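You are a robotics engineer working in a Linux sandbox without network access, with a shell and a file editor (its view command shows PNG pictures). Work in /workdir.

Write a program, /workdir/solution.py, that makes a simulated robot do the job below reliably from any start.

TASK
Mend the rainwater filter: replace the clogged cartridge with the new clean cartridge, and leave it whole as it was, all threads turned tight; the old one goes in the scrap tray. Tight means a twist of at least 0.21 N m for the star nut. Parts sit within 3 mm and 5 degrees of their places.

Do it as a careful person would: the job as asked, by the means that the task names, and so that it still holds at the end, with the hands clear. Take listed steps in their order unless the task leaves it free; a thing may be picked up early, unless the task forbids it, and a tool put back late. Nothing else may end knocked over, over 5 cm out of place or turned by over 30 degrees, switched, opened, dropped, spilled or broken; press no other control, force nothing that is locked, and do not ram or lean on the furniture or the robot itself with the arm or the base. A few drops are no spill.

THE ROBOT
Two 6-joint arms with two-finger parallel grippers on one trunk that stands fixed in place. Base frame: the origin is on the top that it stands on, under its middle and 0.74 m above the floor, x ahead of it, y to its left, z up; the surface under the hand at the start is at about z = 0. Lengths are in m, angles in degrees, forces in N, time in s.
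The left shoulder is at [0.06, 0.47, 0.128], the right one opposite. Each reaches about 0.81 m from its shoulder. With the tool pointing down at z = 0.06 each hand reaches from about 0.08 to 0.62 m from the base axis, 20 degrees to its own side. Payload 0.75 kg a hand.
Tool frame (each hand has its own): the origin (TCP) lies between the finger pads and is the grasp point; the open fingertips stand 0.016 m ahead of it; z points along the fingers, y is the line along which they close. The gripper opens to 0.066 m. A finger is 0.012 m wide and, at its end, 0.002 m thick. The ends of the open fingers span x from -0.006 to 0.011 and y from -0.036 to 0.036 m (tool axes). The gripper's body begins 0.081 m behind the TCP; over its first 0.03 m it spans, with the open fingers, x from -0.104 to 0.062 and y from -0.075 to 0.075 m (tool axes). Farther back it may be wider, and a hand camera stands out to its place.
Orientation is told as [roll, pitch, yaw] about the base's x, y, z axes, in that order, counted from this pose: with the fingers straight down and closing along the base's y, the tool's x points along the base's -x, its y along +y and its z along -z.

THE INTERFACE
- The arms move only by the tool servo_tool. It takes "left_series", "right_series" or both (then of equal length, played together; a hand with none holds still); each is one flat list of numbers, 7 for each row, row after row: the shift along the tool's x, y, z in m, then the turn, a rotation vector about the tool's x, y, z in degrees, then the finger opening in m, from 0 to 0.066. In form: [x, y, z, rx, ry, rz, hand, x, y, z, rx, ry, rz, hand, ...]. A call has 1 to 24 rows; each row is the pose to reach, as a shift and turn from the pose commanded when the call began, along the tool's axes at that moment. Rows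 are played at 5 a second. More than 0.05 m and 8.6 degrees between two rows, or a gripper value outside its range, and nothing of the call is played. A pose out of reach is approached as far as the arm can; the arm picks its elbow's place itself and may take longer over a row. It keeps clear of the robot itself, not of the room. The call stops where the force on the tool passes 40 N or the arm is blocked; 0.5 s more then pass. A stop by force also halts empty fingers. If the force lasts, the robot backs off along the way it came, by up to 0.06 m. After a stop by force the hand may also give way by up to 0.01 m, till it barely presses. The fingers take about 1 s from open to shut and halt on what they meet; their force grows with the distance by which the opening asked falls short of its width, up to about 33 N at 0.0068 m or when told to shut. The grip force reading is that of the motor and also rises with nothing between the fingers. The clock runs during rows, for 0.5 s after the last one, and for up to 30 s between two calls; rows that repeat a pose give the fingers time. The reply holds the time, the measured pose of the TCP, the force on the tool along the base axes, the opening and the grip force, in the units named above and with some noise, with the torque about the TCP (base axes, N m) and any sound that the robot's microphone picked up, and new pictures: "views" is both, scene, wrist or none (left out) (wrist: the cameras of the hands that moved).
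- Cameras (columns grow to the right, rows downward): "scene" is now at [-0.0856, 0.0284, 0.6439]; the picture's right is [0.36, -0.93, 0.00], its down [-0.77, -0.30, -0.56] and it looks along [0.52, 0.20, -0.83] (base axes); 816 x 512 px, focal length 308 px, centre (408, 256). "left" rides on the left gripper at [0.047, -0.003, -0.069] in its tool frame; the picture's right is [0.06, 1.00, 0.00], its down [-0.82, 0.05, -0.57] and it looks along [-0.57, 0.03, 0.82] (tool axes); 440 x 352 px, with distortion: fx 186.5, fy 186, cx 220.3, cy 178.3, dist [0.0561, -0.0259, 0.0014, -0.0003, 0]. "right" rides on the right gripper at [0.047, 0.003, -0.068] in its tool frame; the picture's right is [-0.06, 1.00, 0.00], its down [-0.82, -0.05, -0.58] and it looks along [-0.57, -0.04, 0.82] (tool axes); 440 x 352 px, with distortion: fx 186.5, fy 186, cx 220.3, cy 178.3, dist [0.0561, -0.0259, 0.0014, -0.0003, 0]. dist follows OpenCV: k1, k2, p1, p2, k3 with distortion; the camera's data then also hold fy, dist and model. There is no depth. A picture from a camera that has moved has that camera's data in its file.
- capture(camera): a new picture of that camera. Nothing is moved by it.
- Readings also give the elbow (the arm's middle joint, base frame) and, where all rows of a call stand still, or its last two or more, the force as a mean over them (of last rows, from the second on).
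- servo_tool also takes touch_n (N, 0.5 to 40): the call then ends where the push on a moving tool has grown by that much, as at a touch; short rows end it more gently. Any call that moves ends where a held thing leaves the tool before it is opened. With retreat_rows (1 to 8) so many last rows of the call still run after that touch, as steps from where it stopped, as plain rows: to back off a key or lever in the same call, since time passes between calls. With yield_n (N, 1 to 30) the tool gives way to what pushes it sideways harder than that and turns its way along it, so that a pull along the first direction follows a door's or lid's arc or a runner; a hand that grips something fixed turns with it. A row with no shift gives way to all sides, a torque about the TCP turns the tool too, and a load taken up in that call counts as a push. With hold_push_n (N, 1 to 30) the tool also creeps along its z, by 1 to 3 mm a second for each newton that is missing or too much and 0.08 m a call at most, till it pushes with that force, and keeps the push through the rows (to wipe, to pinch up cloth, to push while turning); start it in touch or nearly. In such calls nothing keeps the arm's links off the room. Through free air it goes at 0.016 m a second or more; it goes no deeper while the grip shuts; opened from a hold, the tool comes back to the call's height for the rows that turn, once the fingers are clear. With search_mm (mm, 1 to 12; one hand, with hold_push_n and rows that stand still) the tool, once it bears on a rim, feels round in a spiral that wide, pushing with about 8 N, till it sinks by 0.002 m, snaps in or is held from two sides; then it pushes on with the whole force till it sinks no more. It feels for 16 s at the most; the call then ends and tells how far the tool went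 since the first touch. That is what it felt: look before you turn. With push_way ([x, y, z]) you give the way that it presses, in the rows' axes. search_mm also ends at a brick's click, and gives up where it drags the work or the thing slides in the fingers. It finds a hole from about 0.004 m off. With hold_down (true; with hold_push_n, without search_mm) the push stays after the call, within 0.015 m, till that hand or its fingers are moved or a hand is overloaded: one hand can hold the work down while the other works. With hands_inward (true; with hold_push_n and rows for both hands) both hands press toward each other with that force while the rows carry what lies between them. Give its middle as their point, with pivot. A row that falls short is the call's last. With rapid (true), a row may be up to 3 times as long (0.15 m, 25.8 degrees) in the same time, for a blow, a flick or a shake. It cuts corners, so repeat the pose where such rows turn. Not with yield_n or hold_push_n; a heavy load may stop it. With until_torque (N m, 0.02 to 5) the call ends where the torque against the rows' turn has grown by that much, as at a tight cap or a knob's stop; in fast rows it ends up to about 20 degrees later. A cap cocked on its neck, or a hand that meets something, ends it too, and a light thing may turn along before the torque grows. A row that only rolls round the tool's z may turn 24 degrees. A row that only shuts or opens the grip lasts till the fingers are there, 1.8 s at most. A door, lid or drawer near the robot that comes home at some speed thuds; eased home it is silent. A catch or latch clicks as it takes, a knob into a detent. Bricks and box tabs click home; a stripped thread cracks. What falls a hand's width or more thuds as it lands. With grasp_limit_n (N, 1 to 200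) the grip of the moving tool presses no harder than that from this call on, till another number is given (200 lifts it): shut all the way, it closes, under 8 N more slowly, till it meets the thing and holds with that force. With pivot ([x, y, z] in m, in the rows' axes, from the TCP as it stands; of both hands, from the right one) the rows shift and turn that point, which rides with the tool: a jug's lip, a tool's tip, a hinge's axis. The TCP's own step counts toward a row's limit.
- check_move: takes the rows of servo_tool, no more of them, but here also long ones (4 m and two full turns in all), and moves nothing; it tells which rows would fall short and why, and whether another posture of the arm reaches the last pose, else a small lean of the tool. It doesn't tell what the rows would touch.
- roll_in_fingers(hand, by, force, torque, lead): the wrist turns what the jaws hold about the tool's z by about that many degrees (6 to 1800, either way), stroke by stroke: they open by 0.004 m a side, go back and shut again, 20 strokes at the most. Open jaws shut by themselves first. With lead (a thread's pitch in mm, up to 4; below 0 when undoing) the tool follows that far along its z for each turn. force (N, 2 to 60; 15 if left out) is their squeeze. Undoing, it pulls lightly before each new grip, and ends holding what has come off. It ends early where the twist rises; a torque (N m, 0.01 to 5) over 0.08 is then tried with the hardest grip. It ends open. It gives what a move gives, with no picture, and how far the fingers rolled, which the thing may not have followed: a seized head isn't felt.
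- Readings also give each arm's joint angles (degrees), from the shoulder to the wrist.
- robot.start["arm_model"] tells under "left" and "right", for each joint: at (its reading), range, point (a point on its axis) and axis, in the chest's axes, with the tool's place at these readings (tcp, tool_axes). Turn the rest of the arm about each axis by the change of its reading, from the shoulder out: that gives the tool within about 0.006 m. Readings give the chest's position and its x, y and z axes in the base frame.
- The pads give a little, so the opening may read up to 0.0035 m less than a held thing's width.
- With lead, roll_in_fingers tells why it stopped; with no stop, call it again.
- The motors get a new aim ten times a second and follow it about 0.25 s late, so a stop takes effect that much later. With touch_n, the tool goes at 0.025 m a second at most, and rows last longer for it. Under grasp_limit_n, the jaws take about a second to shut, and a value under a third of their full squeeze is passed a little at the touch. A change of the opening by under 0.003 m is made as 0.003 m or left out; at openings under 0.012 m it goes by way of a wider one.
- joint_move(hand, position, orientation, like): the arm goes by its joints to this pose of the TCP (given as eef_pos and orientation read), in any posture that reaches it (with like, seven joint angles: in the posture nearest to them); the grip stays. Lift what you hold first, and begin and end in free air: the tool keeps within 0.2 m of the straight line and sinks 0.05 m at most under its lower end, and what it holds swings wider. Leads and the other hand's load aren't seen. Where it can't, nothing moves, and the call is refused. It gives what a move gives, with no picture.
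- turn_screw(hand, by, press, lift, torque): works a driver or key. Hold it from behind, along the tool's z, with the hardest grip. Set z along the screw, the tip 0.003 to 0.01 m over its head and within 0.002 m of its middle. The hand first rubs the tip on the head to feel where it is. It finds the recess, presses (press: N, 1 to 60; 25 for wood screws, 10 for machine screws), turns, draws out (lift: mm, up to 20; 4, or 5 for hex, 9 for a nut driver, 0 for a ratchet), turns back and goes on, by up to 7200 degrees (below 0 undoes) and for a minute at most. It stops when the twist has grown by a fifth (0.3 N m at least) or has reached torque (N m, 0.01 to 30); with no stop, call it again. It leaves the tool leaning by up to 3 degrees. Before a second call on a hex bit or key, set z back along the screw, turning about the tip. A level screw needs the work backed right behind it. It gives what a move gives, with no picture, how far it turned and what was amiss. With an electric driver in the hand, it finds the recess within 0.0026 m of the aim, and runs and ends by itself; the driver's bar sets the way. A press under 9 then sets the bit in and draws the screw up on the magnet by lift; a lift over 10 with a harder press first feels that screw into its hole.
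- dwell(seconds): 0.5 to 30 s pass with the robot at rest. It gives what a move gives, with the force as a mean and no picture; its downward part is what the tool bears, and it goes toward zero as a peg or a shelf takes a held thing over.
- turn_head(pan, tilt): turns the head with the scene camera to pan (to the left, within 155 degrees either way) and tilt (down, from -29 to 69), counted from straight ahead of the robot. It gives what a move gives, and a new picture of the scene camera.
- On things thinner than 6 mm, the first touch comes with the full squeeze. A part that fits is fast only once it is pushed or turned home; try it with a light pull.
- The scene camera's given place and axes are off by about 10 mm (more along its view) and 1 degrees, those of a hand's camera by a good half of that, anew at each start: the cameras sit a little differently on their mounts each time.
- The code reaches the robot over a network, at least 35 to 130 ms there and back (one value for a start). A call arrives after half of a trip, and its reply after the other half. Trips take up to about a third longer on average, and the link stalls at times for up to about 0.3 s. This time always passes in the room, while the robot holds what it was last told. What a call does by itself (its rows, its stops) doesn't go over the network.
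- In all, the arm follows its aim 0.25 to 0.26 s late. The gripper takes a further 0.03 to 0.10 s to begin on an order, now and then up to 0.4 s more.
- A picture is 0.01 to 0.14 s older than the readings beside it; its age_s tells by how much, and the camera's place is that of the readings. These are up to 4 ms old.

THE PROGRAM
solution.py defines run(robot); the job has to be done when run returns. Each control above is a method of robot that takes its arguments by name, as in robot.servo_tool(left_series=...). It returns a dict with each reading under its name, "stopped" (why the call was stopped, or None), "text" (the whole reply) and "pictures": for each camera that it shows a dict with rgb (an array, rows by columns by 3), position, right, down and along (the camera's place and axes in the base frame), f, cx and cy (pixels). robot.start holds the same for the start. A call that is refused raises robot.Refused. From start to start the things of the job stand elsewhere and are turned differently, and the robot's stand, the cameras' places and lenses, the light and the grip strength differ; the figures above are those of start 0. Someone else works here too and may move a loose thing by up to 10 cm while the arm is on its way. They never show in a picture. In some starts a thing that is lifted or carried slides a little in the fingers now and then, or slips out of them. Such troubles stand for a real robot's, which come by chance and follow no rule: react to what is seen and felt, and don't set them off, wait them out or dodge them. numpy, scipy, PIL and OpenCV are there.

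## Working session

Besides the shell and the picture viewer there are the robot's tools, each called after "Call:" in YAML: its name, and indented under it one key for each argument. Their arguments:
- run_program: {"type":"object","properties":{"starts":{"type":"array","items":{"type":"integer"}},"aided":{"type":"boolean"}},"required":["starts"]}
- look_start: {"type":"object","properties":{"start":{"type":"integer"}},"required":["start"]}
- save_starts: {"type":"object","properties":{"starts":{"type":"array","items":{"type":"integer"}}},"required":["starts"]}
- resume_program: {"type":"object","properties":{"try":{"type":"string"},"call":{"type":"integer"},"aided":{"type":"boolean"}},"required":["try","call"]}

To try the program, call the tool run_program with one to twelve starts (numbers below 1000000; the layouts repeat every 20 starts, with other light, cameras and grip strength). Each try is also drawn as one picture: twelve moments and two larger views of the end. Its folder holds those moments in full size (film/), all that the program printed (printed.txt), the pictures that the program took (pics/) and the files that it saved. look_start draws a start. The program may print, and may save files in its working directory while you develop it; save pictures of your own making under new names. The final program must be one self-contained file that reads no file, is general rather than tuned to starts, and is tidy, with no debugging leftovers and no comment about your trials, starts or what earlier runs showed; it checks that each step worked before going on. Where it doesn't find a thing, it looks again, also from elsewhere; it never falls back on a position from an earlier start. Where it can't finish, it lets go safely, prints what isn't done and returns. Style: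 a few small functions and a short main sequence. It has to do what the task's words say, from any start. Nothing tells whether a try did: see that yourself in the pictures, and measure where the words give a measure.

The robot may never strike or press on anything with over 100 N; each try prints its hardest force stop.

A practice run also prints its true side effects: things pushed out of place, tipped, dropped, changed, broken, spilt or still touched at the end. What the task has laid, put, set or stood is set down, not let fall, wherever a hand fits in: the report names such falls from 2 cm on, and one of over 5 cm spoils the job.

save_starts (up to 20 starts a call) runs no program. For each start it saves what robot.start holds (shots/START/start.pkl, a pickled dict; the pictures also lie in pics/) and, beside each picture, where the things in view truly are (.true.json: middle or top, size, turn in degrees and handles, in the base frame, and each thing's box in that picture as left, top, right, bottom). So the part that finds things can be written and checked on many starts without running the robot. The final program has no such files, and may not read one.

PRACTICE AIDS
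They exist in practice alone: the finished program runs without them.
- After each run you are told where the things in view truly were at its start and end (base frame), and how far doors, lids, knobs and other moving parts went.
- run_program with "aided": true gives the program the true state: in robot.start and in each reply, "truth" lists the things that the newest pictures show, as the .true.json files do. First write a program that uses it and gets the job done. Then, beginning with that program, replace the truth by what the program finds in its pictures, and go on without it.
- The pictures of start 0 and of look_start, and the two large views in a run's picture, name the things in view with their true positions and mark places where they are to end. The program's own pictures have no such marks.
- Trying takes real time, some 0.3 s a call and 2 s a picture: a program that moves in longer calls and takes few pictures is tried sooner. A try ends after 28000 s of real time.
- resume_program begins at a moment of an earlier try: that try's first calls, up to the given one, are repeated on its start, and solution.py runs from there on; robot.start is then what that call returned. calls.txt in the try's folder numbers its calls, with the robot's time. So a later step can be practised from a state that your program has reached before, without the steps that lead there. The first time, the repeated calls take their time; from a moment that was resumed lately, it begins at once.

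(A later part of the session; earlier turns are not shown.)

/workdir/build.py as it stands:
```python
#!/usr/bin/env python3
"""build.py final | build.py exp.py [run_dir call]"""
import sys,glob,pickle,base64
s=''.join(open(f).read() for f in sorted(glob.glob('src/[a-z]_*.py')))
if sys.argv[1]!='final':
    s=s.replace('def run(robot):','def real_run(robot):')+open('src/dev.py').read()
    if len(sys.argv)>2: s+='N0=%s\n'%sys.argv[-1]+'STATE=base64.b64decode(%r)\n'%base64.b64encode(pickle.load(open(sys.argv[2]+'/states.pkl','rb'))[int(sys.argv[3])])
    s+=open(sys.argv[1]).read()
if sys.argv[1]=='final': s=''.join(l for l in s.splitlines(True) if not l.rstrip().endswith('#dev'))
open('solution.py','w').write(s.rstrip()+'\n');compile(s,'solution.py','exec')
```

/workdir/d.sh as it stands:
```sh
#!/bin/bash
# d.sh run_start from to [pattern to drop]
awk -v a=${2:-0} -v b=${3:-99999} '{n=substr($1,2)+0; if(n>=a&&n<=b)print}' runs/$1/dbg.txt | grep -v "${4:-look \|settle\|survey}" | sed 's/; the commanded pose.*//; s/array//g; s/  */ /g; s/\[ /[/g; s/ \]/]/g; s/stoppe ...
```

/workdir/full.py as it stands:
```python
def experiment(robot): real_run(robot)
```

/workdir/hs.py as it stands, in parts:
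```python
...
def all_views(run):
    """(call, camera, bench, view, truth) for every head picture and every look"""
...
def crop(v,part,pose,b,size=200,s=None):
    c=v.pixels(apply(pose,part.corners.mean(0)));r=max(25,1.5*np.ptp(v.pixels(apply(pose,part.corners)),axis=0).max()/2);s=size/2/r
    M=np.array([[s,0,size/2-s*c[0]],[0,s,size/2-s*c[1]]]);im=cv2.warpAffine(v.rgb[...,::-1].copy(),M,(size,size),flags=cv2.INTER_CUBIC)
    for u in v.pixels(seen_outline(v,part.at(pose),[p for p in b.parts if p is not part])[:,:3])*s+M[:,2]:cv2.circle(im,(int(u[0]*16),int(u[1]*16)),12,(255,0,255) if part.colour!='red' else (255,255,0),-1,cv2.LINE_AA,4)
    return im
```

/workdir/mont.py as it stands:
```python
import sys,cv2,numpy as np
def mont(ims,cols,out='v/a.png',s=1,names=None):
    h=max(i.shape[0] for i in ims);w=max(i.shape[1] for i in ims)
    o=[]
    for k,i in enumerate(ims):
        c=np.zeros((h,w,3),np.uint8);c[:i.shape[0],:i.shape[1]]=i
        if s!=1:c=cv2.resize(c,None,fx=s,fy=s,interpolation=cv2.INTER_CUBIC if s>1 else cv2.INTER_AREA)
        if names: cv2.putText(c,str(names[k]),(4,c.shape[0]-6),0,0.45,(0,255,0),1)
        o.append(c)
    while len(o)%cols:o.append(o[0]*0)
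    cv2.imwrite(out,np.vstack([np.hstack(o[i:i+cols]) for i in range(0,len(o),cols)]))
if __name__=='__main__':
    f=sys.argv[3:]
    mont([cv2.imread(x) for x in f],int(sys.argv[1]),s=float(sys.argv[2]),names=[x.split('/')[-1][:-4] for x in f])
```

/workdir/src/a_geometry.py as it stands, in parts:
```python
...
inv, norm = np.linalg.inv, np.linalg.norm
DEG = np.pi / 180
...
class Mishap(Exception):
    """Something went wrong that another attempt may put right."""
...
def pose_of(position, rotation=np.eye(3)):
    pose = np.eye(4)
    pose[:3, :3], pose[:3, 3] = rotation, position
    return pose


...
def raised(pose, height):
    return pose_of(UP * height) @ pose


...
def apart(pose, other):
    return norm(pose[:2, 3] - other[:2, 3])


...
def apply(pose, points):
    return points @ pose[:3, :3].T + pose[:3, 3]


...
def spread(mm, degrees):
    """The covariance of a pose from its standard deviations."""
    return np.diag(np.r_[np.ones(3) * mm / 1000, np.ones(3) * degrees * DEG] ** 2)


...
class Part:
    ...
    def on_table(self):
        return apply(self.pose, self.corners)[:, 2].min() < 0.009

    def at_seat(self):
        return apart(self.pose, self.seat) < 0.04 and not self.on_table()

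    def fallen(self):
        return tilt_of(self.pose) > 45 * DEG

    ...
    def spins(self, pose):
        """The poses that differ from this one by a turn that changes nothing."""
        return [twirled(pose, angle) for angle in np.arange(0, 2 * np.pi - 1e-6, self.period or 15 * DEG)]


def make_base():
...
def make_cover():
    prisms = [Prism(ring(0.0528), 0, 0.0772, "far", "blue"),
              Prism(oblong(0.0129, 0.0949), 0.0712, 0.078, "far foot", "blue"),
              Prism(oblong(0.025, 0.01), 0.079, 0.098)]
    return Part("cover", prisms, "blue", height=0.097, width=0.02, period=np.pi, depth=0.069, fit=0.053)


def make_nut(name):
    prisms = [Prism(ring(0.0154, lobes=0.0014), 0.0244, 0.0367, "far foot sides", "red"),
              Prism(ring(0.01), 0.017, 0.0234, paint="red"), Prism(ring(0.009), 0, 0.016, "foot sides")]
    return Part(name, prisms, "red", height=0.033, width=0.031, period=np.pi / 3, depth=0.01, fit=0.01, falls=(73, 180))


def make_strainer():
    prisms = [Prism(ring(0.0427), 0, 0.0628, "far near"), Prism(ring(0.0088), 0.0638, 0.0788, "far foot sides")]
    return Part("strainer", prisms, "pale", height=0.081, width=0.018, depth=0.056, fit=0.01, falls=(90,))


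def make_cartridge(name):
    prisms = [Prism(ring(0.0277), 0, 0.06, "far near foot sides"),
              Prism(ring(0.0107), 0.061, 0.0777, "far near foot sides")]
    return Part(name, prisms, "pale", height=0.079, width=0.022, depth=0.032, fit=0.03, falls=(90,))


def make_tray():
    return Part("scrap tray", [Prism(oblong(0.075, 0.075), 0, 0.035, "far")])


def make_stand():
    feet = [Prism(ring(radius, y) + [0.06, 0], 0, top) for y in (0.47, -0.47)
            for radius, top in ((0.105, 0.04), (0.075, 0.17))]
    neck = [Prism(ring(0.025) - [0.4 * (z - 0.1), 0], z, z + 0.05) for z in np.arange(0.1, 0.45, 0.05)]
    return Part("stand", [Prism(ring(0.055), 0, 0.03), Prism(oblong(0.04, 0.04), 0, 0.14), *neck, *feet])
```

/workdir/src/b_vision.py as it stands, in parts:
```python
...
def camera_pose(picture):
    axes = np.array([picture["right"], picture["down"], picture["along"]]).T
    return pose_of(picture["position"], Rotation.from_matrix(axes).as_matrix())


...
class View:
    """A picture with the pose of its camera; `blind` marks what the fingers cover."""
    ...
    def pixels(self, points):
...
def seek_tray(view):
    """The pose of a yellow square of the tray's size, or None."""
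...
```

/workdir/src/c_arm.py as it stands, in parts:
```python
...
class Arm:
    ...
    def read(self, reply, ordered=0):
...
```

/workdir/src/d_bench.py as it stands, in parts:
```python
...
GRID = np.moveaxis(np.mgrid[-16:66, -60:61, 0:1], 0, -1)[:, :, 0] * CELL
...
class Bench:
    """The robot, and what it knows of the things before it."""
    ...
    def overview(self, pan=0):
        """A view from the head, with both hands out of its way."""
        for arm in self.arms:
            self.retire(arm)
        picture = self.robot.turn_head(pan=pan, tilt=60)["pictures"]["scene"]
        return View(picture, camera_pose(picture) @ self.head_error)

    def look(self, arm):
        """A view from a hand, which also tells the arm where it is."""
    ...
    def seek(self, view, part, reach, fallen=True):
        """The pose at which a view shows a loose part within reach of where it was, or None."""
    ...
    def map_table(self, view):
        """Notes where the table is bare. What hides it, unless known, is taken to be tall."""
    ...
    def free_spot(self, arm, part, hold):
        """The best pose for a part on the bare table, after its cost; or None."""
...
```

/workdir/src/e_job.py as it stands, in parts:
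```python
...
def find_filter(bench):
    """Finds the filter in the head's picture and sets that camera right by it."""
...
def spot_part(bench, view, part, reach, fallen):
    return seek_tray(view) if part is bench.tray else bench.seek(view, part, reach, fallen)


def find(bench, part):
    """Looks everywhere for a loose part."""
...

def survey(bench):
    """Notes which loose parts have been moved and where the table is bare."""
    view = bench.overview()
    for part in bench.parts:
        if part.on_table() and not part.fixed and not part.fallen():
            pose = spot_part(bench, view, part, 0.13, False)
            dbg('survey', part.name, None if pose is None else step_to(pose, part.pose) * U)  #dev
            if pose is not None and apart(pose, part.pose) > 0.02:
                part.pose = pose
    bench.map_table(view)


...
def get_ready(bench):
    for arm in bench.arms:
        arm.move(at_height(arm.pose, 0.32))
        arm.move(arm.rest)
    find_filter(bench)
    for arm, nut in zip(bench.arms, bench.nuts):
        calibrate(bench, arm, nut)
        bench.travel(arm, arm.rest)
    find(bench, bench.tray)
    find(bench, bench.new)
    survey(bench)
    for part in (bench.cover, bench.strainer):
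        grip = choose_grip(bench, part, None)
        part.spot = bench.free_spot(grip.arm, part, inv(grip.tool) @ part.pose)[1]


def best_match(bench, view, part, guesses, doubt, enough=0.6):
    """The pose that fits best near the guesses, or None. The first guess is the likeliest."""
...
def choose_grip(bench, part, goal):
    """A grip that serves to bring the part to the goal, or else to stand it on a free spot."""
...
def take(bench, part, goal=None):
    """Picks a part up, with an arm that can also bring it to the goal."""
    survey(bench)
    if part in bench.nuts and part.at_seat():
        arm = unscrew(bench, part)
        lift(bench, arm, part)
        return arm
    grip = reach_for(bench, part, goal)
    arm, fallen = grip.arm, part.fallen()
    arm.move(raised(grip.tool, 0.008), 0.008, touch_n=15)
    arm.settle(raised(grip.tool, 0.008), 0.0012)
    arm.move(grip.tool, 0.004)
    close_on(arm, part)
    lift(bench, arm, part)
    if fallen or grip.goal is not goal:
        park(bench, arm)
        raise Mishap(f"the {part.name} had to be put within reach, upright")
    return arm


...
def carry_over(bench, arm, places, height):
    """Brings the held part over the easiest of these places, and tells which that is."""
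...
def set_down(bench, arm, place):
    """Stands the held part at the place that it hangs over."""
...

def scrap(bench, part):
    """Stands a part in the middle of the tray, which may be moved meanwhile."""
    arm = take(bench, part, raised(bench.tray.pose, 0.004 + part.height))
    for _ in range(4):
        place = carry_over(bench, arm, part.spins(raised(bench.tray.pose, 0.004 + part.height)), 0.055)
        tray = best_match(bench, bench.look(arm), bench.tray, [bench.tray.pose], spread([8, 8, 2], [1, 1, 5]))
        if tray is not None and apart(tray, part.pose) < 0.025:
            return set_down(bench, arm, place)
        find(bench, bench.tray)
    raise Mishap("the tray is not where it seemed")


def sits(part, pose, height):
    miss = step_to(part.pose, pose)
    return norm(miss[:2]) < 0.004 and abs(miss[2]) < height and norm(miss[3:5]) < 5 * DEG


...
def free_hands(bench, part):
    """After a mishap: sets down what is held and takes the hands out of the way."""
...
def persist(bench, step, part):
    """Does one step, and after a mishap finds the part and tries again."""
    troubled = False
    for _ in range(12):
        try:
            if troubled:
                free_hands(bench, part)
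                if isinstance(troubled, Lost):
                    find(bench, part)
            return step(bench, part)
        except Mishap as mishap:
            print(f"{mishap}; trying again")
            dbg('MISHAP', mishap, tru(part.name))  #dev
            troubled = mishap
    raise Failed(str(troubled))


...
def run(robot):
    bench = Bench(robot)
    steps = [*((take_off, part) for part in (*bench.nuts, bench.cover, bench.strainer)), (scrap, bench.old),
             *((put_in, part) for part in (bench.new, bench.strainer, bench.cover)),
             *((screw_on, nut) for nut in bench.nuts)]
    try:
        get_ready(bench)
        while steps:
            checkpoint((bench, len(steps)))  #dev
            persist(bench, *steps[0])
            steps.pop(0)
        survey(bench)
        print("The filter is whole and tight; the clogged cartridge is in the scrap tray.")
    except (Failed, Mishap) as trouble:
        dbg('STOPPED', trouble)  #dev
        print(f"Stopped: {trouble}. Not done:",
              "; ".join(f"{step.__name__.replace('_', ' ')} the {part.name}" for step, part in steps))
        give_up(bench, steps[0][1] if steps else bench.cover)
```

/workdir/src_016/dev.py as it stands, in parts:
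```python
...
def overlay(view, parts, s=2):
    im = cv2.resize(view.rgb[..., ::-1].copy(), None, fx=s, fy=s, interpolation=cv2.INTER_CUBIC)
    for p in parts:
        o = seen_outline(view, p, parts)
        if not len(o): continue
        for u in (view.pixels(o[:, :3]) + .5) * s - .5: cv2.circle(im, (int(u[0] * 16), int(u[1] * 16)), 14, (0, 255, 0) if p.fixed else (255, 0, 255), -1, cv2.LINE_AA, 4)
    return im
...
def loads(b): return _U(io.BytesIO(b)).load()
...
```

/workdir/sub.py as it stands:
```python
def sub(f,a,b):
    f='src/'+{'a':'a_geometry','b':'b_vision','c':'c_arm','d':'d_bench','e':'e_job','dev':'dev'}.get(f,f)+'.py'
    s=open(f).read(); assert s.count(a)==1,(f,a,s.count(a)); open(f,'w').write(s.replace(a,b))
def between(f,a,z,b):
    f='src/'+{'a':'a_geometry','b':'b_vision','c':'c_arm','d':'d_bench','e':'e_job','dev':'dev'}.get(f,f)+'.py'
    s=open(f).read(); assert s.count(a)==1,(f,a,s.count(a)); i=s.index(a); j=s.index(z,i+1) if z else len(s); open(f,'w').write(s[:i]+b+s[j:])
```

```bash
cd /workdir && ./build.py full.py && cat > t13.py <<'EOF'
from hs import *
import time
from multiprocessing import Pool
S.dbg=lambda *a:0
S.dbg_map=lambda *a:0
class R:
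    def __init__(s,st):s.start=st
def setup(s):
    st=pickle.load(open(f'shots/{s}/start.pkl','rb'));p=pickle.load(open(f'ov/{s}.pkl','rb'))['pictures']['scene']
    b=Bench(R(st));b.overview=lambda pan=0:View(p,camera_pose(p)@b.head_error)
    find_filter(b);v=b.overview()
    for part in (b.tray,b.new): part.pose=spot_part(b,v,part,.45,False)
    T={t['name']:t for t in pickle.load(open(f'ov/{s}.pkl','rb'))['truth']}
    for a in b.arms:a.errors[6:8]=b.base.pose[:2,3]-T['filter cover']['centre'][:2]
    b.map_table(v)
    return b,v,T
def job(s):
    b,v,T=setup(s);o=[];off=b.arms[0].errors[6:8]
    for part in (b.tray,b.new):
        t=[t for k,t in T.items() if part.name in k][0];o.append(str(((part.pose[:2,3]-off-t.get('centre',t.get('top'))[:2])*1000).round()))
    for part in (b.cover,b.strainer):
        g=choose_grip(b,part,None);part.spot=b.free_spot(g.arm,part,inv(g.tool)@part.pose)[1]
    for part in (*b.nuts,b.cover,b.strainer):
        g=choose_grip(b,part,None);part.spot=None;c,part.pose=b.free_spot(g.arm,part,inv(g.tool)@part.pose);o.append(f'{g.arm.side[0]}{g.lean/DEG:.0f} {(part.pose[:2,3]*100).round()} {c*1000:.0f}');part.fixed=False
    for part,goal in ((b.old,raised(b.tray.pose,.083)),(b.new,b.new.seat),(b.strainer,b.strainer.seat),(b.cover,b.cover.seat)):
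        g=choose_grip(b,part,goal)
        o.append(f'{g.arm.side[0]}{g.lean/DEG:.0f}{"" if g.goal is goal else "RELAY"} {g.cost*1000:.0f}')
        if part is b.old:part.pose=goal
    im=overlay(v,b.parts,1)
    for u in v.pixels(GRID[b.clutter]): cv2.circle(im,(int(u[0]),int(u[1])),1,(0,0,255),-1)
    for u in v.pixels(GRID[b.bare]): cv2.circle(im,(int(u[0]),int(u[1])),0,(0,255,0),-1)
    for part in (*b.nuts,b.cover,b.strainer): cv2.fillConvexPoly(im,cv2.convexHull(v.pixels(apply(part.pose,part.corners)).astype(np.int32)),(255,0,255))
    return ' | '.join([str(s),*o]),im[80:500,120:780]
if __name__=='__main__':
    Rr=Pool(2).map(job,range(20))
    for r in Rr:print(r[0])
    mont([r[1] for r in Rr],4,s=.55,names=list(range(20)))
EOF
time python t13.py
```

```text
0 | [-2.  1.] | [-1. -0.] | l0 [20. 32.] 12 | r0 [ 18. -24.] 9 | l0 [10. 18.] 9 | l0 [46. 20.] 15 | l0 17 | r0 40 | l0 3 | l0 25
1 | [-4.  2.] | [ 3. -1.] | l0 [42. 26.] 13 | r0 [ 20. -32.] 16 | r0 [  0. -18.] 12 | l12 [10. 16.] 10 | l0 19 | r0 17 | l0 19 | r0 23
2 | [-8.  1.] | [5. 2.] | l0 [38. 44.] 15 | r0 [ 22. -20.] 8 | l0 [ 8. 18.] 9 | l0 [44. 32.] 13 | l0 19 | r24 109 | l0 3 | l0 16
3 | [ 1. -1.] | [-2.  0.] | l0 [20. 26.] 10 | r0 [  2. -28.] 31 | r0 [ -6. -18.] 12 | l12 [ 8. 16.] 11 | l12 47 | r0 21 | l12 34 | r0 14
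4 | [-2.  1.] | [ 1. -0.] | l0 [40. 20.] 9 | r0 [ 20. -32.] 19 | r0 [ 10. -18.] 10 | r0 [ -4. -28.] 16 | l0 24 | r0 87 | r0 1 | r0 34
5 | [1. 1.] | [ 0. -0.] | l0 [-4. 20.] 11 | r0 [ -8. -18.] 33 | r0 [  4. -24.] 11 | l0 [32. 14.] 9 | l0 15 | r0 77 | l0 4 | r0 10
6 | [1. 1.] | [0. 0.] | l0 [28. 10.] 7 | r0 [  6. -28.] 30 | r0 [  0. -18.] 16 | r0 [ -8. -30.] 27 | l12 43 | r0 35 | r0 13 | r0 16
7 | [-1.  1.] | [2. 0.] | l0 [22. 14.] 7 | r0 [ 32. -44.] 14 | r0 [ 16. -16.] 9 | r0 [ 22. -32.] 12 | l24 56 | r0 54 | r0 2 | r0 9
8 | [-0.  2.] | [-0. -1.] | l0 [42. 24.] 10 | r0 [  0. -20.] 15 | r0 [ 22. -28.] 10 | r0 [16.  0.] 13 | l24 67 | r0 13 | r0 2 | r0 9
9 | [-2.  1.] | [1. 0.] | l0 [28. 14.] 7 | r0 [ 18. -28.] 16 | r0 [  0. -18.] 9 | r0 [ -8. -32.] 15 | l12 47 | r0 93 | r0 0 | r0 16
10 | [-7.  1.] | [3. 1.] | l0 [34. 18.] 7 | r0 [  4. -28.] 33 | r0 [  6. -16.] 14 | r0 [ 20. -30.] 14 | l0 14 | r0 32 | r0 3 | r0 16
11 | [-0. -0.] | [-0. -1.] | l0 [20. 32.] 13 | r0 [ 16. -12.] 8 | l0 [10. 18.] 8 | l0 [-4. 28.] 15 | l0 22 | r24 72 | l0 2 | l0 15
12 | [ 1. -1.] | [-1. -0.] | l0 [28. 44.] 13 | r0 [ 20. -20.] 8 | l0 [10. 18.] 8 | l0 [20. 30.] 12 | l0 17 | r12 94 | l0 4 | l0 16
13 | [2. 1.] | [-4. -1.] | l0 [42. 34.] 13 | r0 [  6. -20.] 9 | l0 [ 6. 20.] 9 | l0 [38. 12.] 13 | l0 14 | r0 21 | l0 5 | l0 8
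14 | [ 3. -0.] | [-2. -0.] | l0 [ 6. 20.] 9 | r0 [ -4. -28.] 37 | r0 [  2. -18.] 17 | r0 [ 12. -28.] 30 | l12 46 | r0 34 | r0 3 | r0 13
15 | [-0.  1.] | [ 0. -0.] | l0 [40. 20.] 8 | r0 [ 12. -28.] 18 | r0 [ 28. -28.] 13 | r0 [  4. -18.] 12 | l0 24 | r0 22 | r0 1 | r0 30
16 | [-5.  1.] | [ 5. -1.] | l0 [24. 32.] 11 | r0 [  2. -28.] 33 | r0 [ -6. -18.] 13 | l0 [30. 18.] 10 | l0 15 | r0 16 | l0 5 | r0 19
17 | [-1. -0.] | [-1.  0.] | l0 [16. 24.] 8 | r0 [  4. -28.] 33 | r0 [ -4. -18.] 14 | r0 [ 18. -30.] 14 | l0 15 | r0 29 | r0 1 | r0 12
18 | [-3.  2.] | [2. 1.] | l0 [26. 28.] 11 | r0 [ 16. -30.] 10 | r0 [  4. -22.] 10 | l0 [30. 14.] 10 | l0 20 | r0 45 | l0 5 | r0 17
19 | [4. 2.] | [-2.  0.] | l0 [24. 26.] 11 | r0 [  6. -28.] 55 | r0 [ -6. -22.] 11 | l12 [26. 12.] 10 | l12 43 | r0 21 | l12 28 | r0 17
real	1m32.119s
user	2m36.173s
sys	0m10.105s
```

```bash
cd /workdir && cat e.py e9.py full.py; ./d.sh 016_start4 246 270; ./d.sh 016_start6 486 530 | cut -c1-160 | head -50;  ./d.sh 016_start8 459 470 | cut -c1-160
```

```text
def down(p,yaw=0): return pose_of(p,turn(UP*yaw)@FINGERS_DOWN)
def look(a,parts,tag='',wide=False):
    v=a.view();d=a.camera_doubt();rng=np.random.default_rng(0);p0=a.pose
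    for i in range(40 if wide else 1):
        m=match_landmarks(v,parts,d,first=rng.multivariate_normal(np.zeros(6),d)*(i>0),windows=(14,10,7,5,3,2,2) if wide else (5,3,2,2))
        if m.share>.8:break
    if m.share>.6:a.learn(v,m)
    dbg('look',a.side,i,m.share,m.count,step_to(a.pose,p0)*U);shot(v,parts,tag);return v
def setup(robot):
    F=np.array([t for t in robot.start['truth'] if t['name']=='filter cover'][0]['centre'])*[1,1,0]
    parts=[make_base(),make_cover(),make_nut('l'),make_nut('r')]
    for p,o in zip(parts,([0,0,0],[0,0,.046],[0,STUD_Y,.124],[0,-STUD_Y,.124])):
        p.pose=p.seat=pose_of(F+o+UP*p.height);p.fixed=True
    A=[Arm(robot,'left'),Arm(robot,'right')]
    for a in A:a.move(down([.25,a.sign*.33,.29]))
    robot.turn_head(pan=0,tilt=60)
    for a in A:
        a.move(down(F+[0,a.sign*.07,.25]));shots=[]
        for g in (.02,.04,.066):
            a.set_grip(g);p=a.picture();shots.append((View(p,inv(a.told)@camera_pose(p)),a.opening))
        a.mount=find_mount(shots);dbg('mount',step_to(a.mount,shots[0][0].pose)*U)
        look(a,parts,wide=True)
        for p,y in (([0,.08,.22],-70),([0,.03,.21],0)):
            g=down(F+np.array(p)*[1,a.sign,1],a.sign*y*DEG)
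            for i in range(3):
                a.move(g);dbg('miss',step_to(g,a.pose)*U,a.slack/FRICTION)
            look(a,parts)
        a.move(down([.25,a.sign*.33,.29]))
    return F,parts,A
def roll(a,deg,dz=0,per=23,**k):
    N=int(np.ceil(abs(deg)/per));a.read(REC.servo_tool(**{a.side+'_series':[float(x) for i in list(range(1,N+1))+[N] for x in [0,0,dz*i/N,0,0,deg*i/N,a.grip]]},**k))
def ft(a): return a.reply[a.side+'_ft_force'],a.reply[a.side+'_torque']
def unscrew(a,parts,n,i0=0):
    g=down(n.seat[:3,3],(-180 if a.sign>0 else -60)*DEG);n.fixed=False
    for i in range(i0,30):
        a.set_grip(0)
        roll(a,-240);p=a.pose
        a.move(raised(p,.003));dbg('pull',i,step_to(p,g)[:3]*1000,step_to(a.pose,p)[2]*1000,ft(a))
        if a.pose[2,3]-p[2,3]>0.0012:break
        a.move(p)
        a.set_grip(.046);roll(a,240);a.settle(raised(g,(i+1)*.00083))
    look(a,parts);dbg(tru('nut'))
    a.move(raised(a.pose,.02),.005);look(a,parts);dbg(tru('nut'),a.pose[:3,3]*1000)
def putdown(a,p,yaw,h):
    a.move(down([*p,a.pose[2,3]],yaw));a.move(down([*p,h+.015],yaw),.02)
    a.move(down([*p,h-.01],yaw),.002,touch_n=3);dbg('down',a.pose[:3,3]*1000)
    a.set_grip(.06);a.move(raised(a.pose,.04),.01)
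def tour(a,parts,c,poses):
    for x,y,z,yaw in poses:
        a.move(down(np.r_[c[:2],0]+[x,y,z],yaw*DEG));a.set_grip(a.grip);v=look(a,parts);VIEWS.append((REC.n,v,a.pose,REC.truth))
    open('views.pkl','wb').write(dumps(VIEWS))
VIEWS=[]
def inhand(a,parts,p,tag=''):
    v=look(a,parts,tag);m=match_part([v],p,parts,p.pose,spread(4,4),windows=(12,8,6,4,3,2,2));old=p.pose;p.pose=m.pose
    if a.held:a.hold=inv(a.pose)@p.pose
    dbg('part',p.name,m.share,m.count,step_to(m.pose,old)*U,'at',step_to(m.pose,np.eye(4))*U,'tcp',a.pose[:3,3]*1000,ft(a)[0],tru(p.name));shot(v,parts,tag);VIEWS.append((REC.n,v,a.pose,REC.truth))
def grab(a,parts,p,yaw=0):
    g=down(p.pose[:3,3],yaw);a.grip=p.width+.02;a.move(raised(g,.04));inhand(a,parts,p);g=down(p.pose[:3,3],yaw);a.move(raised(g,.008),.01);a.settle(raised(g,.008));a.move(g,.004)
    a.set_grip(0);dbg('open',a.opening);p.fixed=False;a.held=p;a.hold=inv(a.pose)@p.pose;inhand(a,parts,p);return g
def experiment(robot):
    F,parts,A=S=loads(STATE);L,R=A;L.read(robot.start)
    for i in range(26):
        roll(L,3,per=3);dbg('tight',yaw_of(L.pose)/DEG,L.opening,ft(L)[1][2],L.reply['left_finger_force'],tru('nut')[0])
    for i in range(8):
        roll(L,-3,per=3);dbg('back',yaw_of(L.pose)/DEG,L.opening,ft(L)[1][2],tru('nut')[0])
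def experiment(robot):
    b = Bench(robot)
    for arm in b.arms:
        arm.move(at_height(arm.pose, 0.32))
        arm.move(arm.rest)
    r = robot.turn_head(pan=0, tilt=60)
    pickle.dump(r, open('ov.pkl', 'wb'))
def experiment(robot): real_run(robot)
[246 434.8] standing strainer (([-0.79, -0.59, -0.41, 0.07, 0.1 , 0.65]), ([-59.05, -279.82, 80.59])) [([-0.058, -0.274, 0.04], -29.0, 0)]
[246 434.8] checkpoint
[246 434.8] travel right [-58.47 -280.36 130.41] [50. -300.] [219.91 -429.91 318.] [130.41 130.41 318.] 0
[249 441.5] seek cover 2 [0.84 0.49 0.57 0.51 0.6 0.4 0.53 0.45 0.54 0.5 0.54 0.57 0.84 0.49 0.57 0.51 0.6 0.4 0.53 0.45 0.54 0.5 0.54 0.57]
[249 441.5] seek right nut 2 [0.85 0.77 0.8 0.52 0.85 0.54 0.84 0.53]
[249 441.5] grip clogged cartridge left 0 0.0219 0.000156
[249 441.5] grip clogged cartridge left 12 0.0374 0.000156
[249 441.5] grip clogged cartridge left 24 0.0407 0.000156
[249 441.5] grip clogged cartridge right 0 0.0131 None
[249 441.5] grip clogged cartridge right 12 0.031 None
[249 441.5] grip clogged cartridge right 24 0.0404 None
[249 441.5] travel left [218.15 431.45 319.35] [260. 0.] [268.22 -24.39 138.] [319.35 171.03 138.] 0
[252 448.5] merit clogged cartridge [0.94] 0.936
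[252 448.5] standing clogged cartridge (([-0.08, 0. , 1.47, 0.3 , 0.15, 0.01]), ([268.14, -24.39, 94.47])) [([0.27, -0.02, 0.053], -90.0, 0)]
[258 457.3] merit clogged cartridge [0.72 0.71 0.39 0.48 0.31 0.37 0.65 0.25] 0.724
[258 457.3] hold clogged cartridge (([-1.07, -0.01, -0.12, -0.04, 0.08, 0.04]), ([267.49, -24.26, 94. , 0.29, 0.16, 0.42])) [([0.27, -0.02, 0.053], -90.0, 0)]
[260 460.6] merit clogged cartridge [0.73 0.64 0.6 0.44 0.43 0.31 0.71 0.68] 0.735
[260 460.6] hold clogged cartridge (([-0.12, 0.09, -0.21, -1.09, -0.64, 0.08]), ([265.91, -23.45, 143.4 , -0.48, -0.3 , 0.44])) [([0.268, -0.02, 0.102], -90.0, 1)]
[260 460.6] travel left [265.97 -23.93 142.84] [170. 30.] [237.83 230.7 137.44] [143.7 143.7 143.28] 0
[261 460.6] >  ['row 5 (left hand): the held thing left the tool
[261 463.5] MISHAP the clogged cartridge slipped out of the fingers [([0.167, 0.123, 0.028], 51.0, 89)]
[263 466.7] travel left [169.42 27.83 186.13] [194.76 228.96] [220.09 430.09 318.] [186.13 186.13 318.] 0
[266 472.8] seek clogged cartridge 4 [0.25 0.3 0.22 0.21]
[267 474.4] seek clogged cartridge 4 [0.16 0.32 0.22 0.28]
[268 476.3] seek clogged cartridge 4 [0.24 0.34 0.25 0.16]
[268 476.3] travel left [220.1 432.04 317.17] [193.04 237.53] [165.98 43.02 280.] [317.17 280. 280.] 0
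[486 855.1] merit left nut [0.92 0.9 0.22] 0.923
[486 855.1] standing left nut (([-0.27, 0.12, -0.17, -0.01, -0.02, 7.92]), ([163.64, 3.28, 156.53])) [([0.17, 0.012, 0.142], -41.0, 0), ([0.215, -0.328, 0.013],
[486 855.1] checkpoint
[486 855.1] travel left [163.34 6.37 203.49] [191.77 218.18] [220.19 429.99 317.9] [203.49 203.49 317.9] 0
[490 862.5] seek right nut 1 [0.12 0.13 0.13 0.15]
[490 862.5] grip right nut right 0 0.0172 0.0535
[490 862.5] travel right [218.11 -431.85 317.52] [80. -300.] [61.33 -281.85 78.33] [317.52 204.72 93.98] 0
[494 871.2] seek right nut 1 [0. 0. 0. 0.]
[494 871.2] standing right nut None [([0.17, 0.012, 0.142], -41.0, 0), ([0.215, -0.328, 0.013], 97.0, 73)]
[494 871.2] MISHAP the right nut is not where it was [([0.17, 0.012, 0.142], -41.0, 0), ([0.215, -0.328, 0.013], 97.0, 73)]
[496 873.9] travel right [61.98 -282.57 121.19] [80. -300.] [220.01 -430.01 317.9] [121.19 204.01 317.9] 0
[499 881.9] seek right nut 4 [0.2 0.17 0.2 0.17 0.67 0.73 0.7 0.68 0. 0. 0. 0. 0.1 0.1 0.15 0.]
[499 881.9] found right nut [205.56 -324.16 32.9] [([0.17, 0.012, 0.142], -41.0, 0), ([0.215, -0.328, 0.013], 97.0, 73)]
[500 883.3] seek right nut 3 [0.73 0.72 0.71 0.72 0.73 0.7 0.73 0.7 0.7 0.68 0.65 0.68]
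[500 883.3] grip right nut right 0 0.0914 0.0535
[500 883.3] travel right [218.01 -429.14 322.07] [211.79 -376.65] [205.56 -324.16 77.9] [322.07 204.51 204.3] 0
[504 889.1] seek right nut 2 [0.12 0.27 0.16 0.27 0.31 0.46 0.33 0.3]
[504 889.1] standing right nut None [([0.17, 0.012, 0.142], -41.0, 0), ([0.215, -0.328, 0.013], 97.0, 73)]
[504 889.1] MISHAP the right nut is not where it was [([0.17, 0.012, 0.142], -41.0, 0), ([0.215, -0.328, 0.013], 97.0, 73)]
[506 892.0] travel right [206.99 -321.77 123.78] [213.5 -375.89] [220.01 -430.01 317.9] [204.08 204.08 317.9] 0
[510 897.7] seek right nut 4 [0.72 0.7 0.64 0.7 0.7 0.68 0.64 0.68 0. 0. 0. 0. 0. 0. 0.1 0.15]
[510 897.7] found right nut [206.04 -324.13 33.02] [([0.17, 0.012, 0.142], -41.0, 0), ([0.215, -0.328, 0.013], 97.0, 73)]
[511 899.1] seek right nut 3 [0.68 0.68 0.68 0.68 0.7 0.7 0.68 0.7 0.68 0.68 0.73 0.65]
[511 899.1] grip right nut right 0 0.0917 0.0535
[511 899.1] travel right [219.35 -431.12 317.2] [212.7 -377.62] [206.04 -324.13 78.02] [317.2 204.72 204.36] 0
[515 905.0] seek right nut 2 [0.12 0.27 0.18 0.22 0.32 0.39 0.34 0.18]
[515 905.0] standing right nut None [([0.17, 0.012, 0.142], -41.0, 0), ([0.215, -0.328, 0.013], 97.0, 73)]
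[515 905.0] MISHAP the right nut is not where it was [([0.17, 0.012, 0.142], -41.0, 0), ([0.215, -0.328, 0.013], 97.0, 73)]
[517 907.8] travel right [207.46 -324.45 122.78] [213.73 -377.23] [220.01 -430.01 317.9] [204.39 204.39 317.9] 0
[521 913.7] seek right nut 4 [0.73 0.68 0.7 0.7 0.73 0.7 0.71 0.7 0. 0. 0. 0. 0. 0.1 0.1 0.1]
[521 913.7] found right nut [205.89 -324.09 32.99] [([0.17, 0.012, 0.142], -41.0, 0), ([0.215, -0.328, 0.013], 97.0, 73)]
[522 915.0] seek right nut 2 [0.73 0.68 0.73 0.73 0.73 0.75 0.75 0.7]
[522 915.0] grip right nut right 0 0.0916 0.0535
[522 915.0] travel right [219.39 -429.91 315.49] [212.64 -377.] [205.89 -324.09 77.99] [315.49 204.54 204.3] 0
[526 920.8] seek right nut 2 [0.12 0.12 0.16 0.23 0.38 0.32 0.25 0.41]
[526 920.8] standing right nut None [([0.17, 0.012, 0.142], -41.0, 0), ([0.215, -0.328, 0.013], 97.0, 73)]
[526 920.8] MISHAP the right nut is not where it was [([0.17, 0.012, 0.142], -41.0, 0), ([0.215, -0.328, 0.013], 97.0, 73)]
[528 923.7] travel right [203.85 -324.43 121.24] [211.93 -377.22] [220.01 -430.01 317.9] [205.15 205.15 317.9] 0
[459 788.7] merit left nut [0.93 0.93 0.31] 0.929
[459 788.7] standing left nut (([0.03, 0.28, 0.98, -0.01, 0.01, 8.83]), ([331.53, 12.53, 158.2])) [([0.32, 0.012, 0.143], 125.0, 0), ([-0.03, -0.221, 0.019], 50
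[459 788.7] checkpoint
[459 788.7] travel left [332.51 12.84 201.97] [276.3 221.46] [220.09 430.09 317.9] [201.97 201.97 317.9] 0
[462 795.4] seek right nut 2 [0.6 0.52 0.54 0.55 0.6 0.52 0.54 0.55]
[462 795.4] grip right nut right 0 0.00247 0.0484
[462 795.4] travel right [218.65 -431.81 319.87] [200. -330.] [-20.46 -220.6 77.98] [319.87 77.98 77.98] 0
[465 801.7] seek right nut 2 [0.16 0.09 0.07 0.09 0.48 0.38 0.52 0.55]
[465 801.7] standing right nut None [([0.32, 0.012, 0.143], 125.0, 0), ([0.001, -0.181, 0.02], -119.0, 179)]
[465 801.7] MISHAP the right nut is not where it was [([0.32, 0.012, 0.143], 125.0, 0), ([0.001, -0.181, 0.02], -119.0, 179)]
[467 804.6] travel right [-24.62 -224.98 123.03] [97.64 -327.45] [219.91 -429.91 317.9] [124.75 124.96 317.9] 0
[470 810.6] seek right nut 1 [0.15 0.27 0.29 0.23]
```

```bash
cd /workdir && cat > t23.py <<'EOF'
from hs import *
import sys
from multiprocessing import Pool
def job(run):
    L=[];S.dbg=lambda *a:L.append(a)
    V=[x for x in all_views(run) if x[1]=='scene']
    n,cam,make,T=V[-1];b,v=make()
    if not b.old.on_table(): return None
    tray=seek_tray(v);pose=b.seek(v,b.old,.13,False)
    return crop(v,b.old,S.BEST,b,200),f"{run} {L[-1][2]:.2f}",f"{run} {n} merit {L[-1][2]:.2f} moved {None if pose is None else round(apart(pose,b.old.pose)*1000)} tray {None if tray is None else round(apart(tray,b.tray.pose)*1000)} in {(apply(inv(b.tray.pose),b.old.pose[:3,3])*1000).round()}"
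R=[r for r in Pool(2).map(job,[d[5:] for d in sorted(glob.glob('runs/01[56]_start*'))]) if r]
for r in R:print(r[2])
mont([r[0] for r in R],7,names=[r[1][2:] for r in R])
EOF
python t23.py
```

```text
multiprocessing.pool.RemoteTraceback: 
"""
Traceback (most recent call last):
  File "/workdir/t23.py", line 7, in job
    n,cam,make,T=V[-1];b,v=make()
                           ~~~~^^
  File "/workdir/hs.py", line 61, in make
    m=max(s for s in shots if s<=n)
ValueError: max() iterable argument is empty
"""

The above exception was the direct cause of the following exception:

Traceback (most recent call last):
  File "/workdir/t23.py", line 11, in <module>
    R=[r for r in Pool(2).map(job,[d[5:] for d in sorted(glob.glob('runs/01[56]_start*'))]) if r]
                  ~~~~~~~~~~~^^^^^^^^^^^^^^^^^^^^^^^^^^^^^^^^^^^^^^^^^^^^^^^^^^^^^^^^^^^^^^
ValueError: max() iterable argument is empty
```

View /workdir/v/a.png

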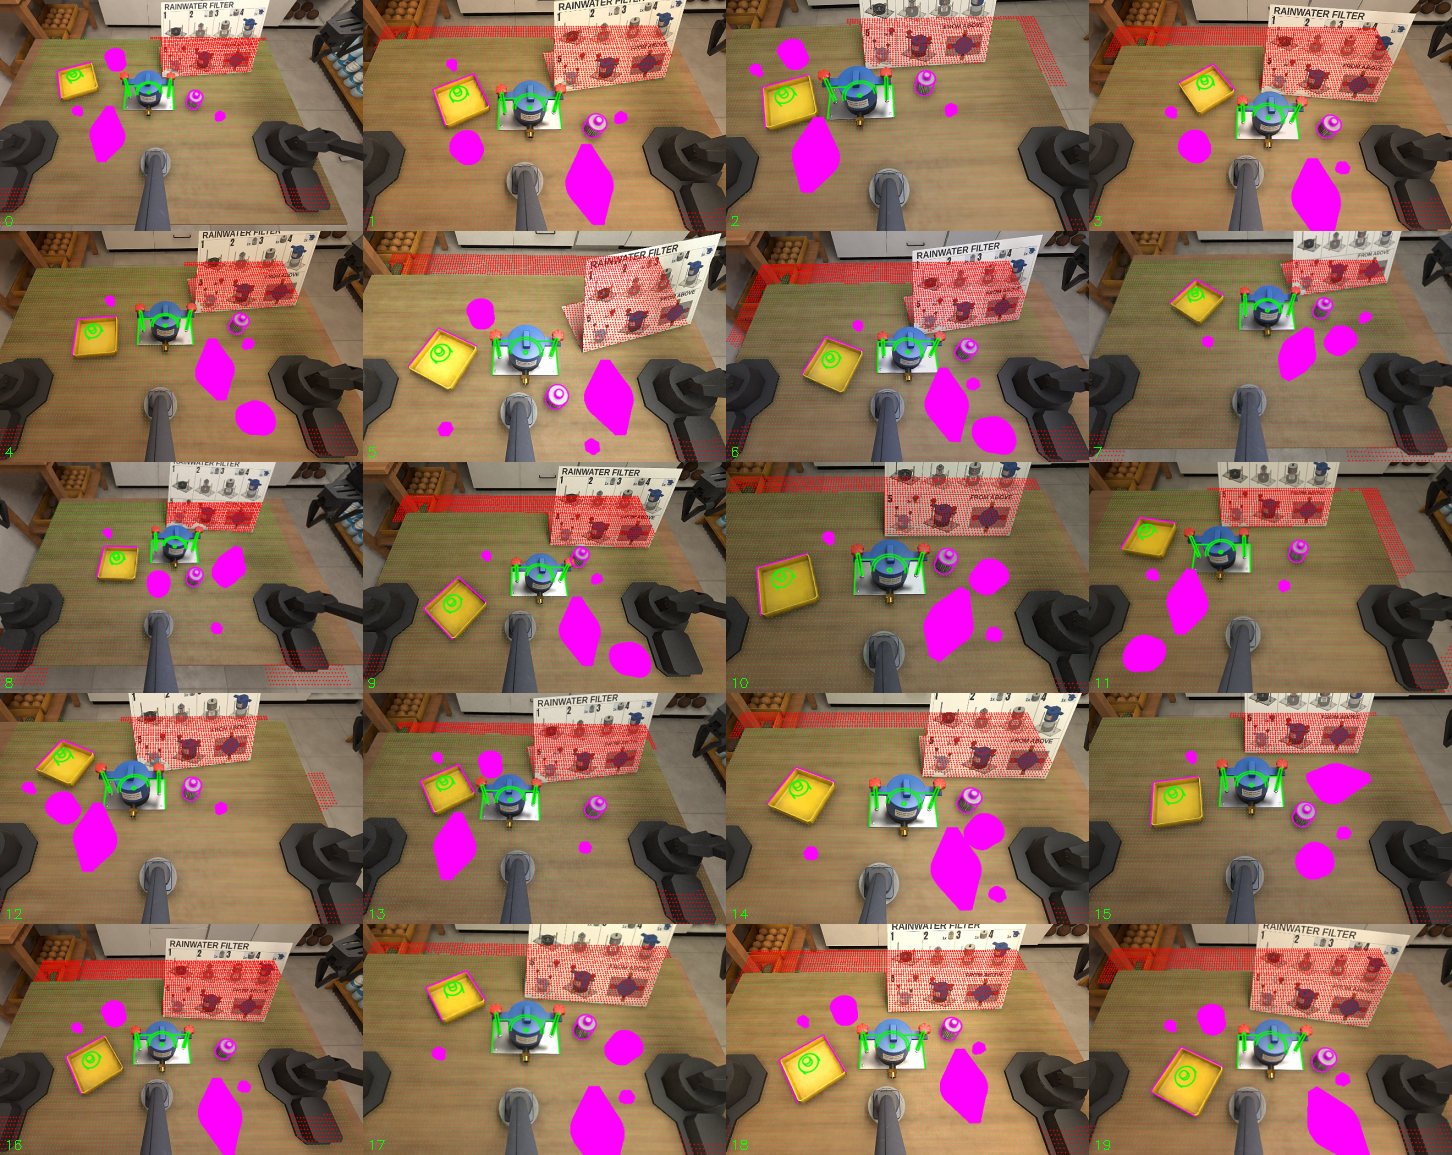

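```bash
cd /workdir && sed -i 's/m=max(s for s in shots if s<=n)/m=max((s for s in shots if s<=n),default=-1)/' hs.py && python t23.py
```

```text
015_start0 521 merit 0.97 moved 2 tray 0 in [ 1. -1. 84.]
015_start1 548 merit 0.88 moved 0 tray 0 in [-2.  1. 85.]
015_start19 298 merit 0.45 moved None tray 0 in [-181. -197.   80.]
015_start5 625 merit 0.96 moved 1 tray 0 in [ 0.  0. 84.]
015_start6 796 merit 0.95 moved 2 tray 1 in [-1. -1. 84.]
015_start9 555 merit 0.95 moved 1 tray 0 in [ 0.  0. 84.]
016_start10 567 merit 0.93 moved 2 tray 0 in [-1.  2. 85.]
016_start11 524 merit 0.95 moved 7 tray 0 in [ 0. -1. 84.]
016_start12 540 merit 0.97 moved 2 tray 1 in [-1.  1. 84.]
016_start13 522 merit 0.89 moved 1 tray 0 in [ 1. -3. 84.]
016_start14 518 merit 0.92 moved 1 tray 0 in [ 2. -1. 83.]
016_start19 551 merit 0.95 moved 1 tray 0 in [-1. -0. 83.]
016_start2 525 merit 0.94 moved 1 tray 0 in [-1.  1. 84.]
016_start3 534 merit 0.91 moved 2 tray 1 in [-1.  3. 84.]
016_start6 576 merit 0.95 moved 2 tray 1 in [-1. -2. 84.]
016_start7 530 merit 0.91 moved 1 tray 0 in [ 5.  1. 84.]
016_start8 489 merit 0.93 moved 2 tray 0 in [-1.  0. 85.]
```

```bash
cd /workdir && python - <<'EOF'
from sub import *
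between('e','def scrap(bench, part):','def sits(','''def in_tray(bench, part):
    corners = apply(inv(bench.tray.pose) @ part.pose, part.corners)
    return part.on_table() and abs(corners[:, :2]).max() < 0.08


def scrap(bench, part):
    """Stands a part in the middle of the tray, which may be moved meanwhile."""
    if part.fallen() and in_tray(bench, part):
        return
    arm = take(bench, part, raised(bench.tray.pose, 0.004 + part.height))
    for _ in range(4):
        place = carry_over(bench, arm, part.spins(raised(bench.tray.pose, 0.004 + part.height)), 0.055)
        tray = best_match(bench, bench.look(arm), bench.tray, [bench.tray.pose], spread([8, 8, 2], [1, 1, 5]))
        if tray is not None and apart(tray, part.pose) < 0.025:
            set_down(bench, arm, place)
            break
        find(bench, bench.tray)
    if not in_tray(bench, part):
        raise Mishap(f"the {part.name} is not in the tray")


def last_look_at(bench, part):
    """The scrap may have been moved since it was put away."""
    find(bench, part)
    if not in_tray(bench, part):
        scrap(bench, part)
        bench.overview()


''')
sub('e','''    survey(bench)
    if part in bench.nuts and part.at_seat():''','''    if part in bench.nuts and part.at_seat():''')
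sub('e','''            return step(bench, part)''','''            survey(bench)
            return step(bench, part)''')
sub('e','''             *((screw_on, nut) for nut in bench.nuts)]''','''             *((screw_on, nut) for nut in bench.nuts), (last_look_at, bench.old)]''')
sub('e','''        survey(bench)
        print("The filter''','''        print("The filter''')
sub('e','''    find(bench, bench.new)
    survey(bench)''','''    find(bench, bench.new)
    survey(bench)''')
EOF
cat > rec.py <<'EOF'
def fresh(b):
    for k,new in dict(cover=make_cover(),strainer=make_strainer(),old=make_cartridge("clogged cartridge"),new=make_cartridge("clean cartridge"),tray=make_tray(),base=make_base(),stand=make_stand()).items():
        o=getattr(b,k);new.pose,new.seat,new.spot,new.fixed=o.pose,o.seat,o.spot,o.fixed;setattr(b,k,new)
    for i,o in enumerate(b.nuts):
        new=make_nut(o.name);new.pose,new.seat,new.spot,new.fixed=o.pose,o.seat,o.spot,o.fixed;b.nuts[i]=new
    return b
def restore(robot):
    b,n=loads(STATE);b=fresh(b);b.robot=robot
    for a in b.arms:
        a.robot=robot
        if a.side+'_opening' in robot.start: a.read(robot.start)
        else: a.read(robot.dwell(seconds=0.5))
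    steps=[*((take_off, part) for part in (*b.nuts, b.cover, b.strainer)), (scrap, b.old),*((put_in, part) for part in (b.new, b.strainer, b.cover)),*((screw_on, nut) for nut in b.nuts)]
    return b,steps[-n:]
def experiment(robot):
    b,steps=restore(robot)
    step,part=steps[0]
    if part is b.old:
        part.pose=pose_of([.17,.03,.143]);part.fixed=False
        free_hands(b,part);find(b,part)
    persist(b,step,part)
    b.overview()
EOF
./build.py rec.py runs/016_start4 246 263; sed -n 260,266p runs/016_start4/calls.txt | cut -c1-100
```

```text
260 460.7 s capture
261 463.5 s servo_tool
262 464.8 s servo_tool
263 466.7 s servo_tool
264 469.1 s servo_tool
265 471.8 s servo_tool
266 472.8 s turn_head
```

Call:
resume_program:
  try: "016_start4"
  call: 263
  aided: true

```text
start 4: the program ran to its end; ended at 501 s after 17 calls; force stops 0; side effects: filter clogged is still touched; picture: runs/017_start4/film.png
truly, at the start (base frame, m): clean cartridge middle [0.283, -0.297, 0.039], turned 180.0 degrees; filter cover middle [0.27, -0.02, 0.095], turned -90.0 degrees; star nut middle [0.27, 0.062, 0.143], turned -90.0 degrees; star nut middle [0.27, -0.102, 0.143], turned -90.0 degrees; scrap top [0.241, 0.234, 0.004], turned -85.0 degrees; leaflet middle [0.463, -0.346, 0.133], turned -86.0 degrees; scrap tray middle [0.241, 0.234, 0.018], turned -85.0 degrees
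truly, at the end (base frame, m): clean cartridge middle [0.283, -0.297, 0.039], turned 180.0 degrees; leaf strainer middle [-0.058, -0.274, 0.04], turned -29.0 degrees; filter cover middle [0.102, -0.176, 0.049], turned 0.0 degrees; star nut middle [0.421, 0.147, 0.019], turned 53.0 degrees; star nut middle [0.2, -0.334, 0.019], turned 21.0 degrees; clogged cartridge middle [0.173, 0.12, 0.048], turned 51.0 degrees; scrap top [0.243, 0.235, 0.004], turned -85.0 degrees; scrap tray middle [0.243, 0.235, 0.018], turned -85.0 degrees; leaflet middle [0.463, -0.346, 0.133], turned -86.0 degrees
the clogged cartridge lies too badly in the fingers; trying again
the clogged cartridge lies too badly in the fingers; trying again
the clogged cartridge lies too badly in the fingers; trying again
the clogged cartridge lies too badly in the fingers; trying again
the clogged cartridge lies too badly in the fingers; trying again
the clogged cartridge lies too badly in the fingers; trying again
the clogged cartridge lies too badly in the fingers; trying again
the clogged cartridge lies too badly in the fingers; trying again
the clogged cartridge lies too badly in the fingers; trying again
the clogged cartridge lies too badly in the fingers; trying again
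the clogged cartridge lies too badly in the fingers; trying again
the clogged cartridge lies too badly in the fingers; trying again
n run
    try: experiment(REC)
         ~~~~~~~~~~^^^^^
  File "solution.py", line 1576, in experiment
    persist(b,step,part)
    ~~~~~~~^^^^^^^^^^^^^
  File "solution.py", line 1472, in persist
    raise Failed(str(troubled))
<run_path>.Failed: the clogged cartridge lies too badly in the fingers
```

```bash
cd /workdir && ./d.sh 017_start4 | head -60; ls runs/017_start4
```

```text
[265 469.3] travel left [170.62 24.83 234.1] [195.36 227.46] [220.09 430.09 318.] [234.1 234.1 318.] 0
[269 476.8] seek clogged cartridge 0.669 93.4 [0.26 0.31 0.22 0.2 0.65 0.65 0.64 0.65 0.65 0.64 0.66 0.46 0.65 0.67 0.65 0.45]
[269 476.8] found clogged cartridge [137.22 144.71 26.6] [-0.78 0.62 -0.06] [([0.167, 0.123, 0.028], 51.0, 89)]
[270 480.2] seek cover 0.839 0.17 [0.8 0.46 0.55 0.48 0.59 0.41 0.53 0.47 0.47 0.46 0.56 0.56 0.84 0.47 0.55 0.48 0.56 0.39 0.54 0.47 0.46 0.47 0.55 0.56]
[270 480.2] seek strainer 1 0.169 [1.]
[270 480.2] seek clean cartridge 0.901 0.256 [0.9]
[270 480.2] seek left nut 1 0.114 [1.]
[270 480.2] seek right nut 0.912 0.0798 [0.91]
[270 480.2] grip clogged cartridge left -40 0.102 0.0113
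[270 480.2] grip clogged cartridge left -30 0.102 0.0146
[270 480.2] grip clogged cartridge left -15 0.102 0.015
[270 480.2] grip clogged cartridge left 30 0.0933 0.0156
[270 480.2] grip clogged cartridge left 42 0.0933 0.0142
[270 480.2] travel left [219.15 431.32 319.75] [230. 390.] [140.46 142.15 103.11] [319.75 103.11 103.11] 0
[273 489.4] seek clogged cartridge 0.857 89.5 [0.83 0.84 0.47 0.78 0.79 0.84 0.78 0.86]
[273 489.4] standing clogged cartridge (([-3.23, -2.67, 2.23, 2.72, 2.75, -0.28]), ([133.98, 142.04, 28.83]), ([-0.78, 0.62, 0.01])) [([0.167, 0.123, 0.028], 51.0, 89)]
[278 498.5] merit clogged cartridge [0.57 0.51 0.11 0.35 0.14 0.08 0.58 0.33] 0.565
[278 498.5] hold clogged cartridge (([0.39, 0.08, -0.07, 0.17, 0.63, 0.36]), ([134.55, 141.92, 29.28]), np.float64(89.07203747539666)) [([0.173, 0.118, 0.028], 51.0, 89)]
[280 500.7] merit clogged cartridge [0.52 0.46 0.03 0.23 0.04 0.03 0.6 0.28] 0.515
[280 500.7] hold clogged cartridge (([0.07, -0.05, 0.22, 0.26, 0.16, -0.14]), ([134.68, 144.09, 49.03]), np.float64(88.51015040484721)) [([0.173, 0.12, 0.048], 51.0, 89)]
[280 500.7] MISHAP the clogged cartridge lies too badly in the fingers [([0.173, 0.12, 0.048], 51.0, 89)]
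[280 500.7] MISHAP the clogged cartridge lies too badly in the fingers [([0.173, 0.12, 0.048], 51.0, 89)]
[280 500.7] MISHAP the clogged cartridge lies too badly in the fingers [([0.173, 0.12, 0.048], 51.0, 89)]
[280 500.7] MISHAP the clogged cartridge lies too badly in the fingers [([0.173, 0.12, 0.048], 51.0, 89)]
[280 500.7] MISHAP the clogged cartridge lies too badly in the fingers [([0.173, 0.12, 0.048], 51.0, 89)]
[280 500.7] MISHAP the clogged cartridge lies too badly in the fingers [([0.173, 0.12, 0.048], 51.0, 89)]
[280 500.7] MISHAP the clogged cartridge lies too badly in the fingers [([0.173, 0.12, 0.048], 51.0, 89)]
[280 500.7] MISHAP the clogged cartridge lies too badly in the fingers [([0.173, 0.12, 0.048], 51.0, 89)]
[280 500.7] MISHAP the clogged cartridge lies too badly in the fingers [([0.173, 0.12, 0.048], 51.0, 89)]
[280 500.7] MISHAP the clogged cartridge lies too badly in the fingers [([0.173, 0.12, 0.048], 51.0, 89)]
[280 500.7] MISHAP the clogged cartridge lies too badly in the fingers [([0.173, 0.12, 0.048], 51.0, 89)]
[280 500.7] MISHAP the clogged cartridge lies too badly in the fingers [([0.173, 0.12, 0.048], 51.0, 89)]
[280 500.7] Traceback (most recent call last):
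 File "solution.py", line 1546, in run
 try: experiment(REC)
 ~~~~~~~~~~^^^^^
 File "solution.py", line 1576, in experiment
 persist(b,step,part)
 ~~~~~~~^^^^^^^^^^^^^
 File "solution.py", line 1472, in persist
 raise Failed(str(troubled))
<run_path>.Failed: the clogged cartridge lies too badly in the fingers

calls.txt
dbg.txt
film
film.png
log.pkl
m0270.jpg
o0273.jpg
o0278.jpg
o0280.jpg
pics
printed.txt
shots.pkl
solution.py
states.pkl
```

```bash
cd /workdir && python mont.py 2 0.8 runs/017_start4/o0273.jpg runs/017_start4/o0278.jpg runs/017_start4/o0280.jpg runs/017_start4/film/$(ls runs/017_start4/film | tail -1)
```

```text
(no output)
```

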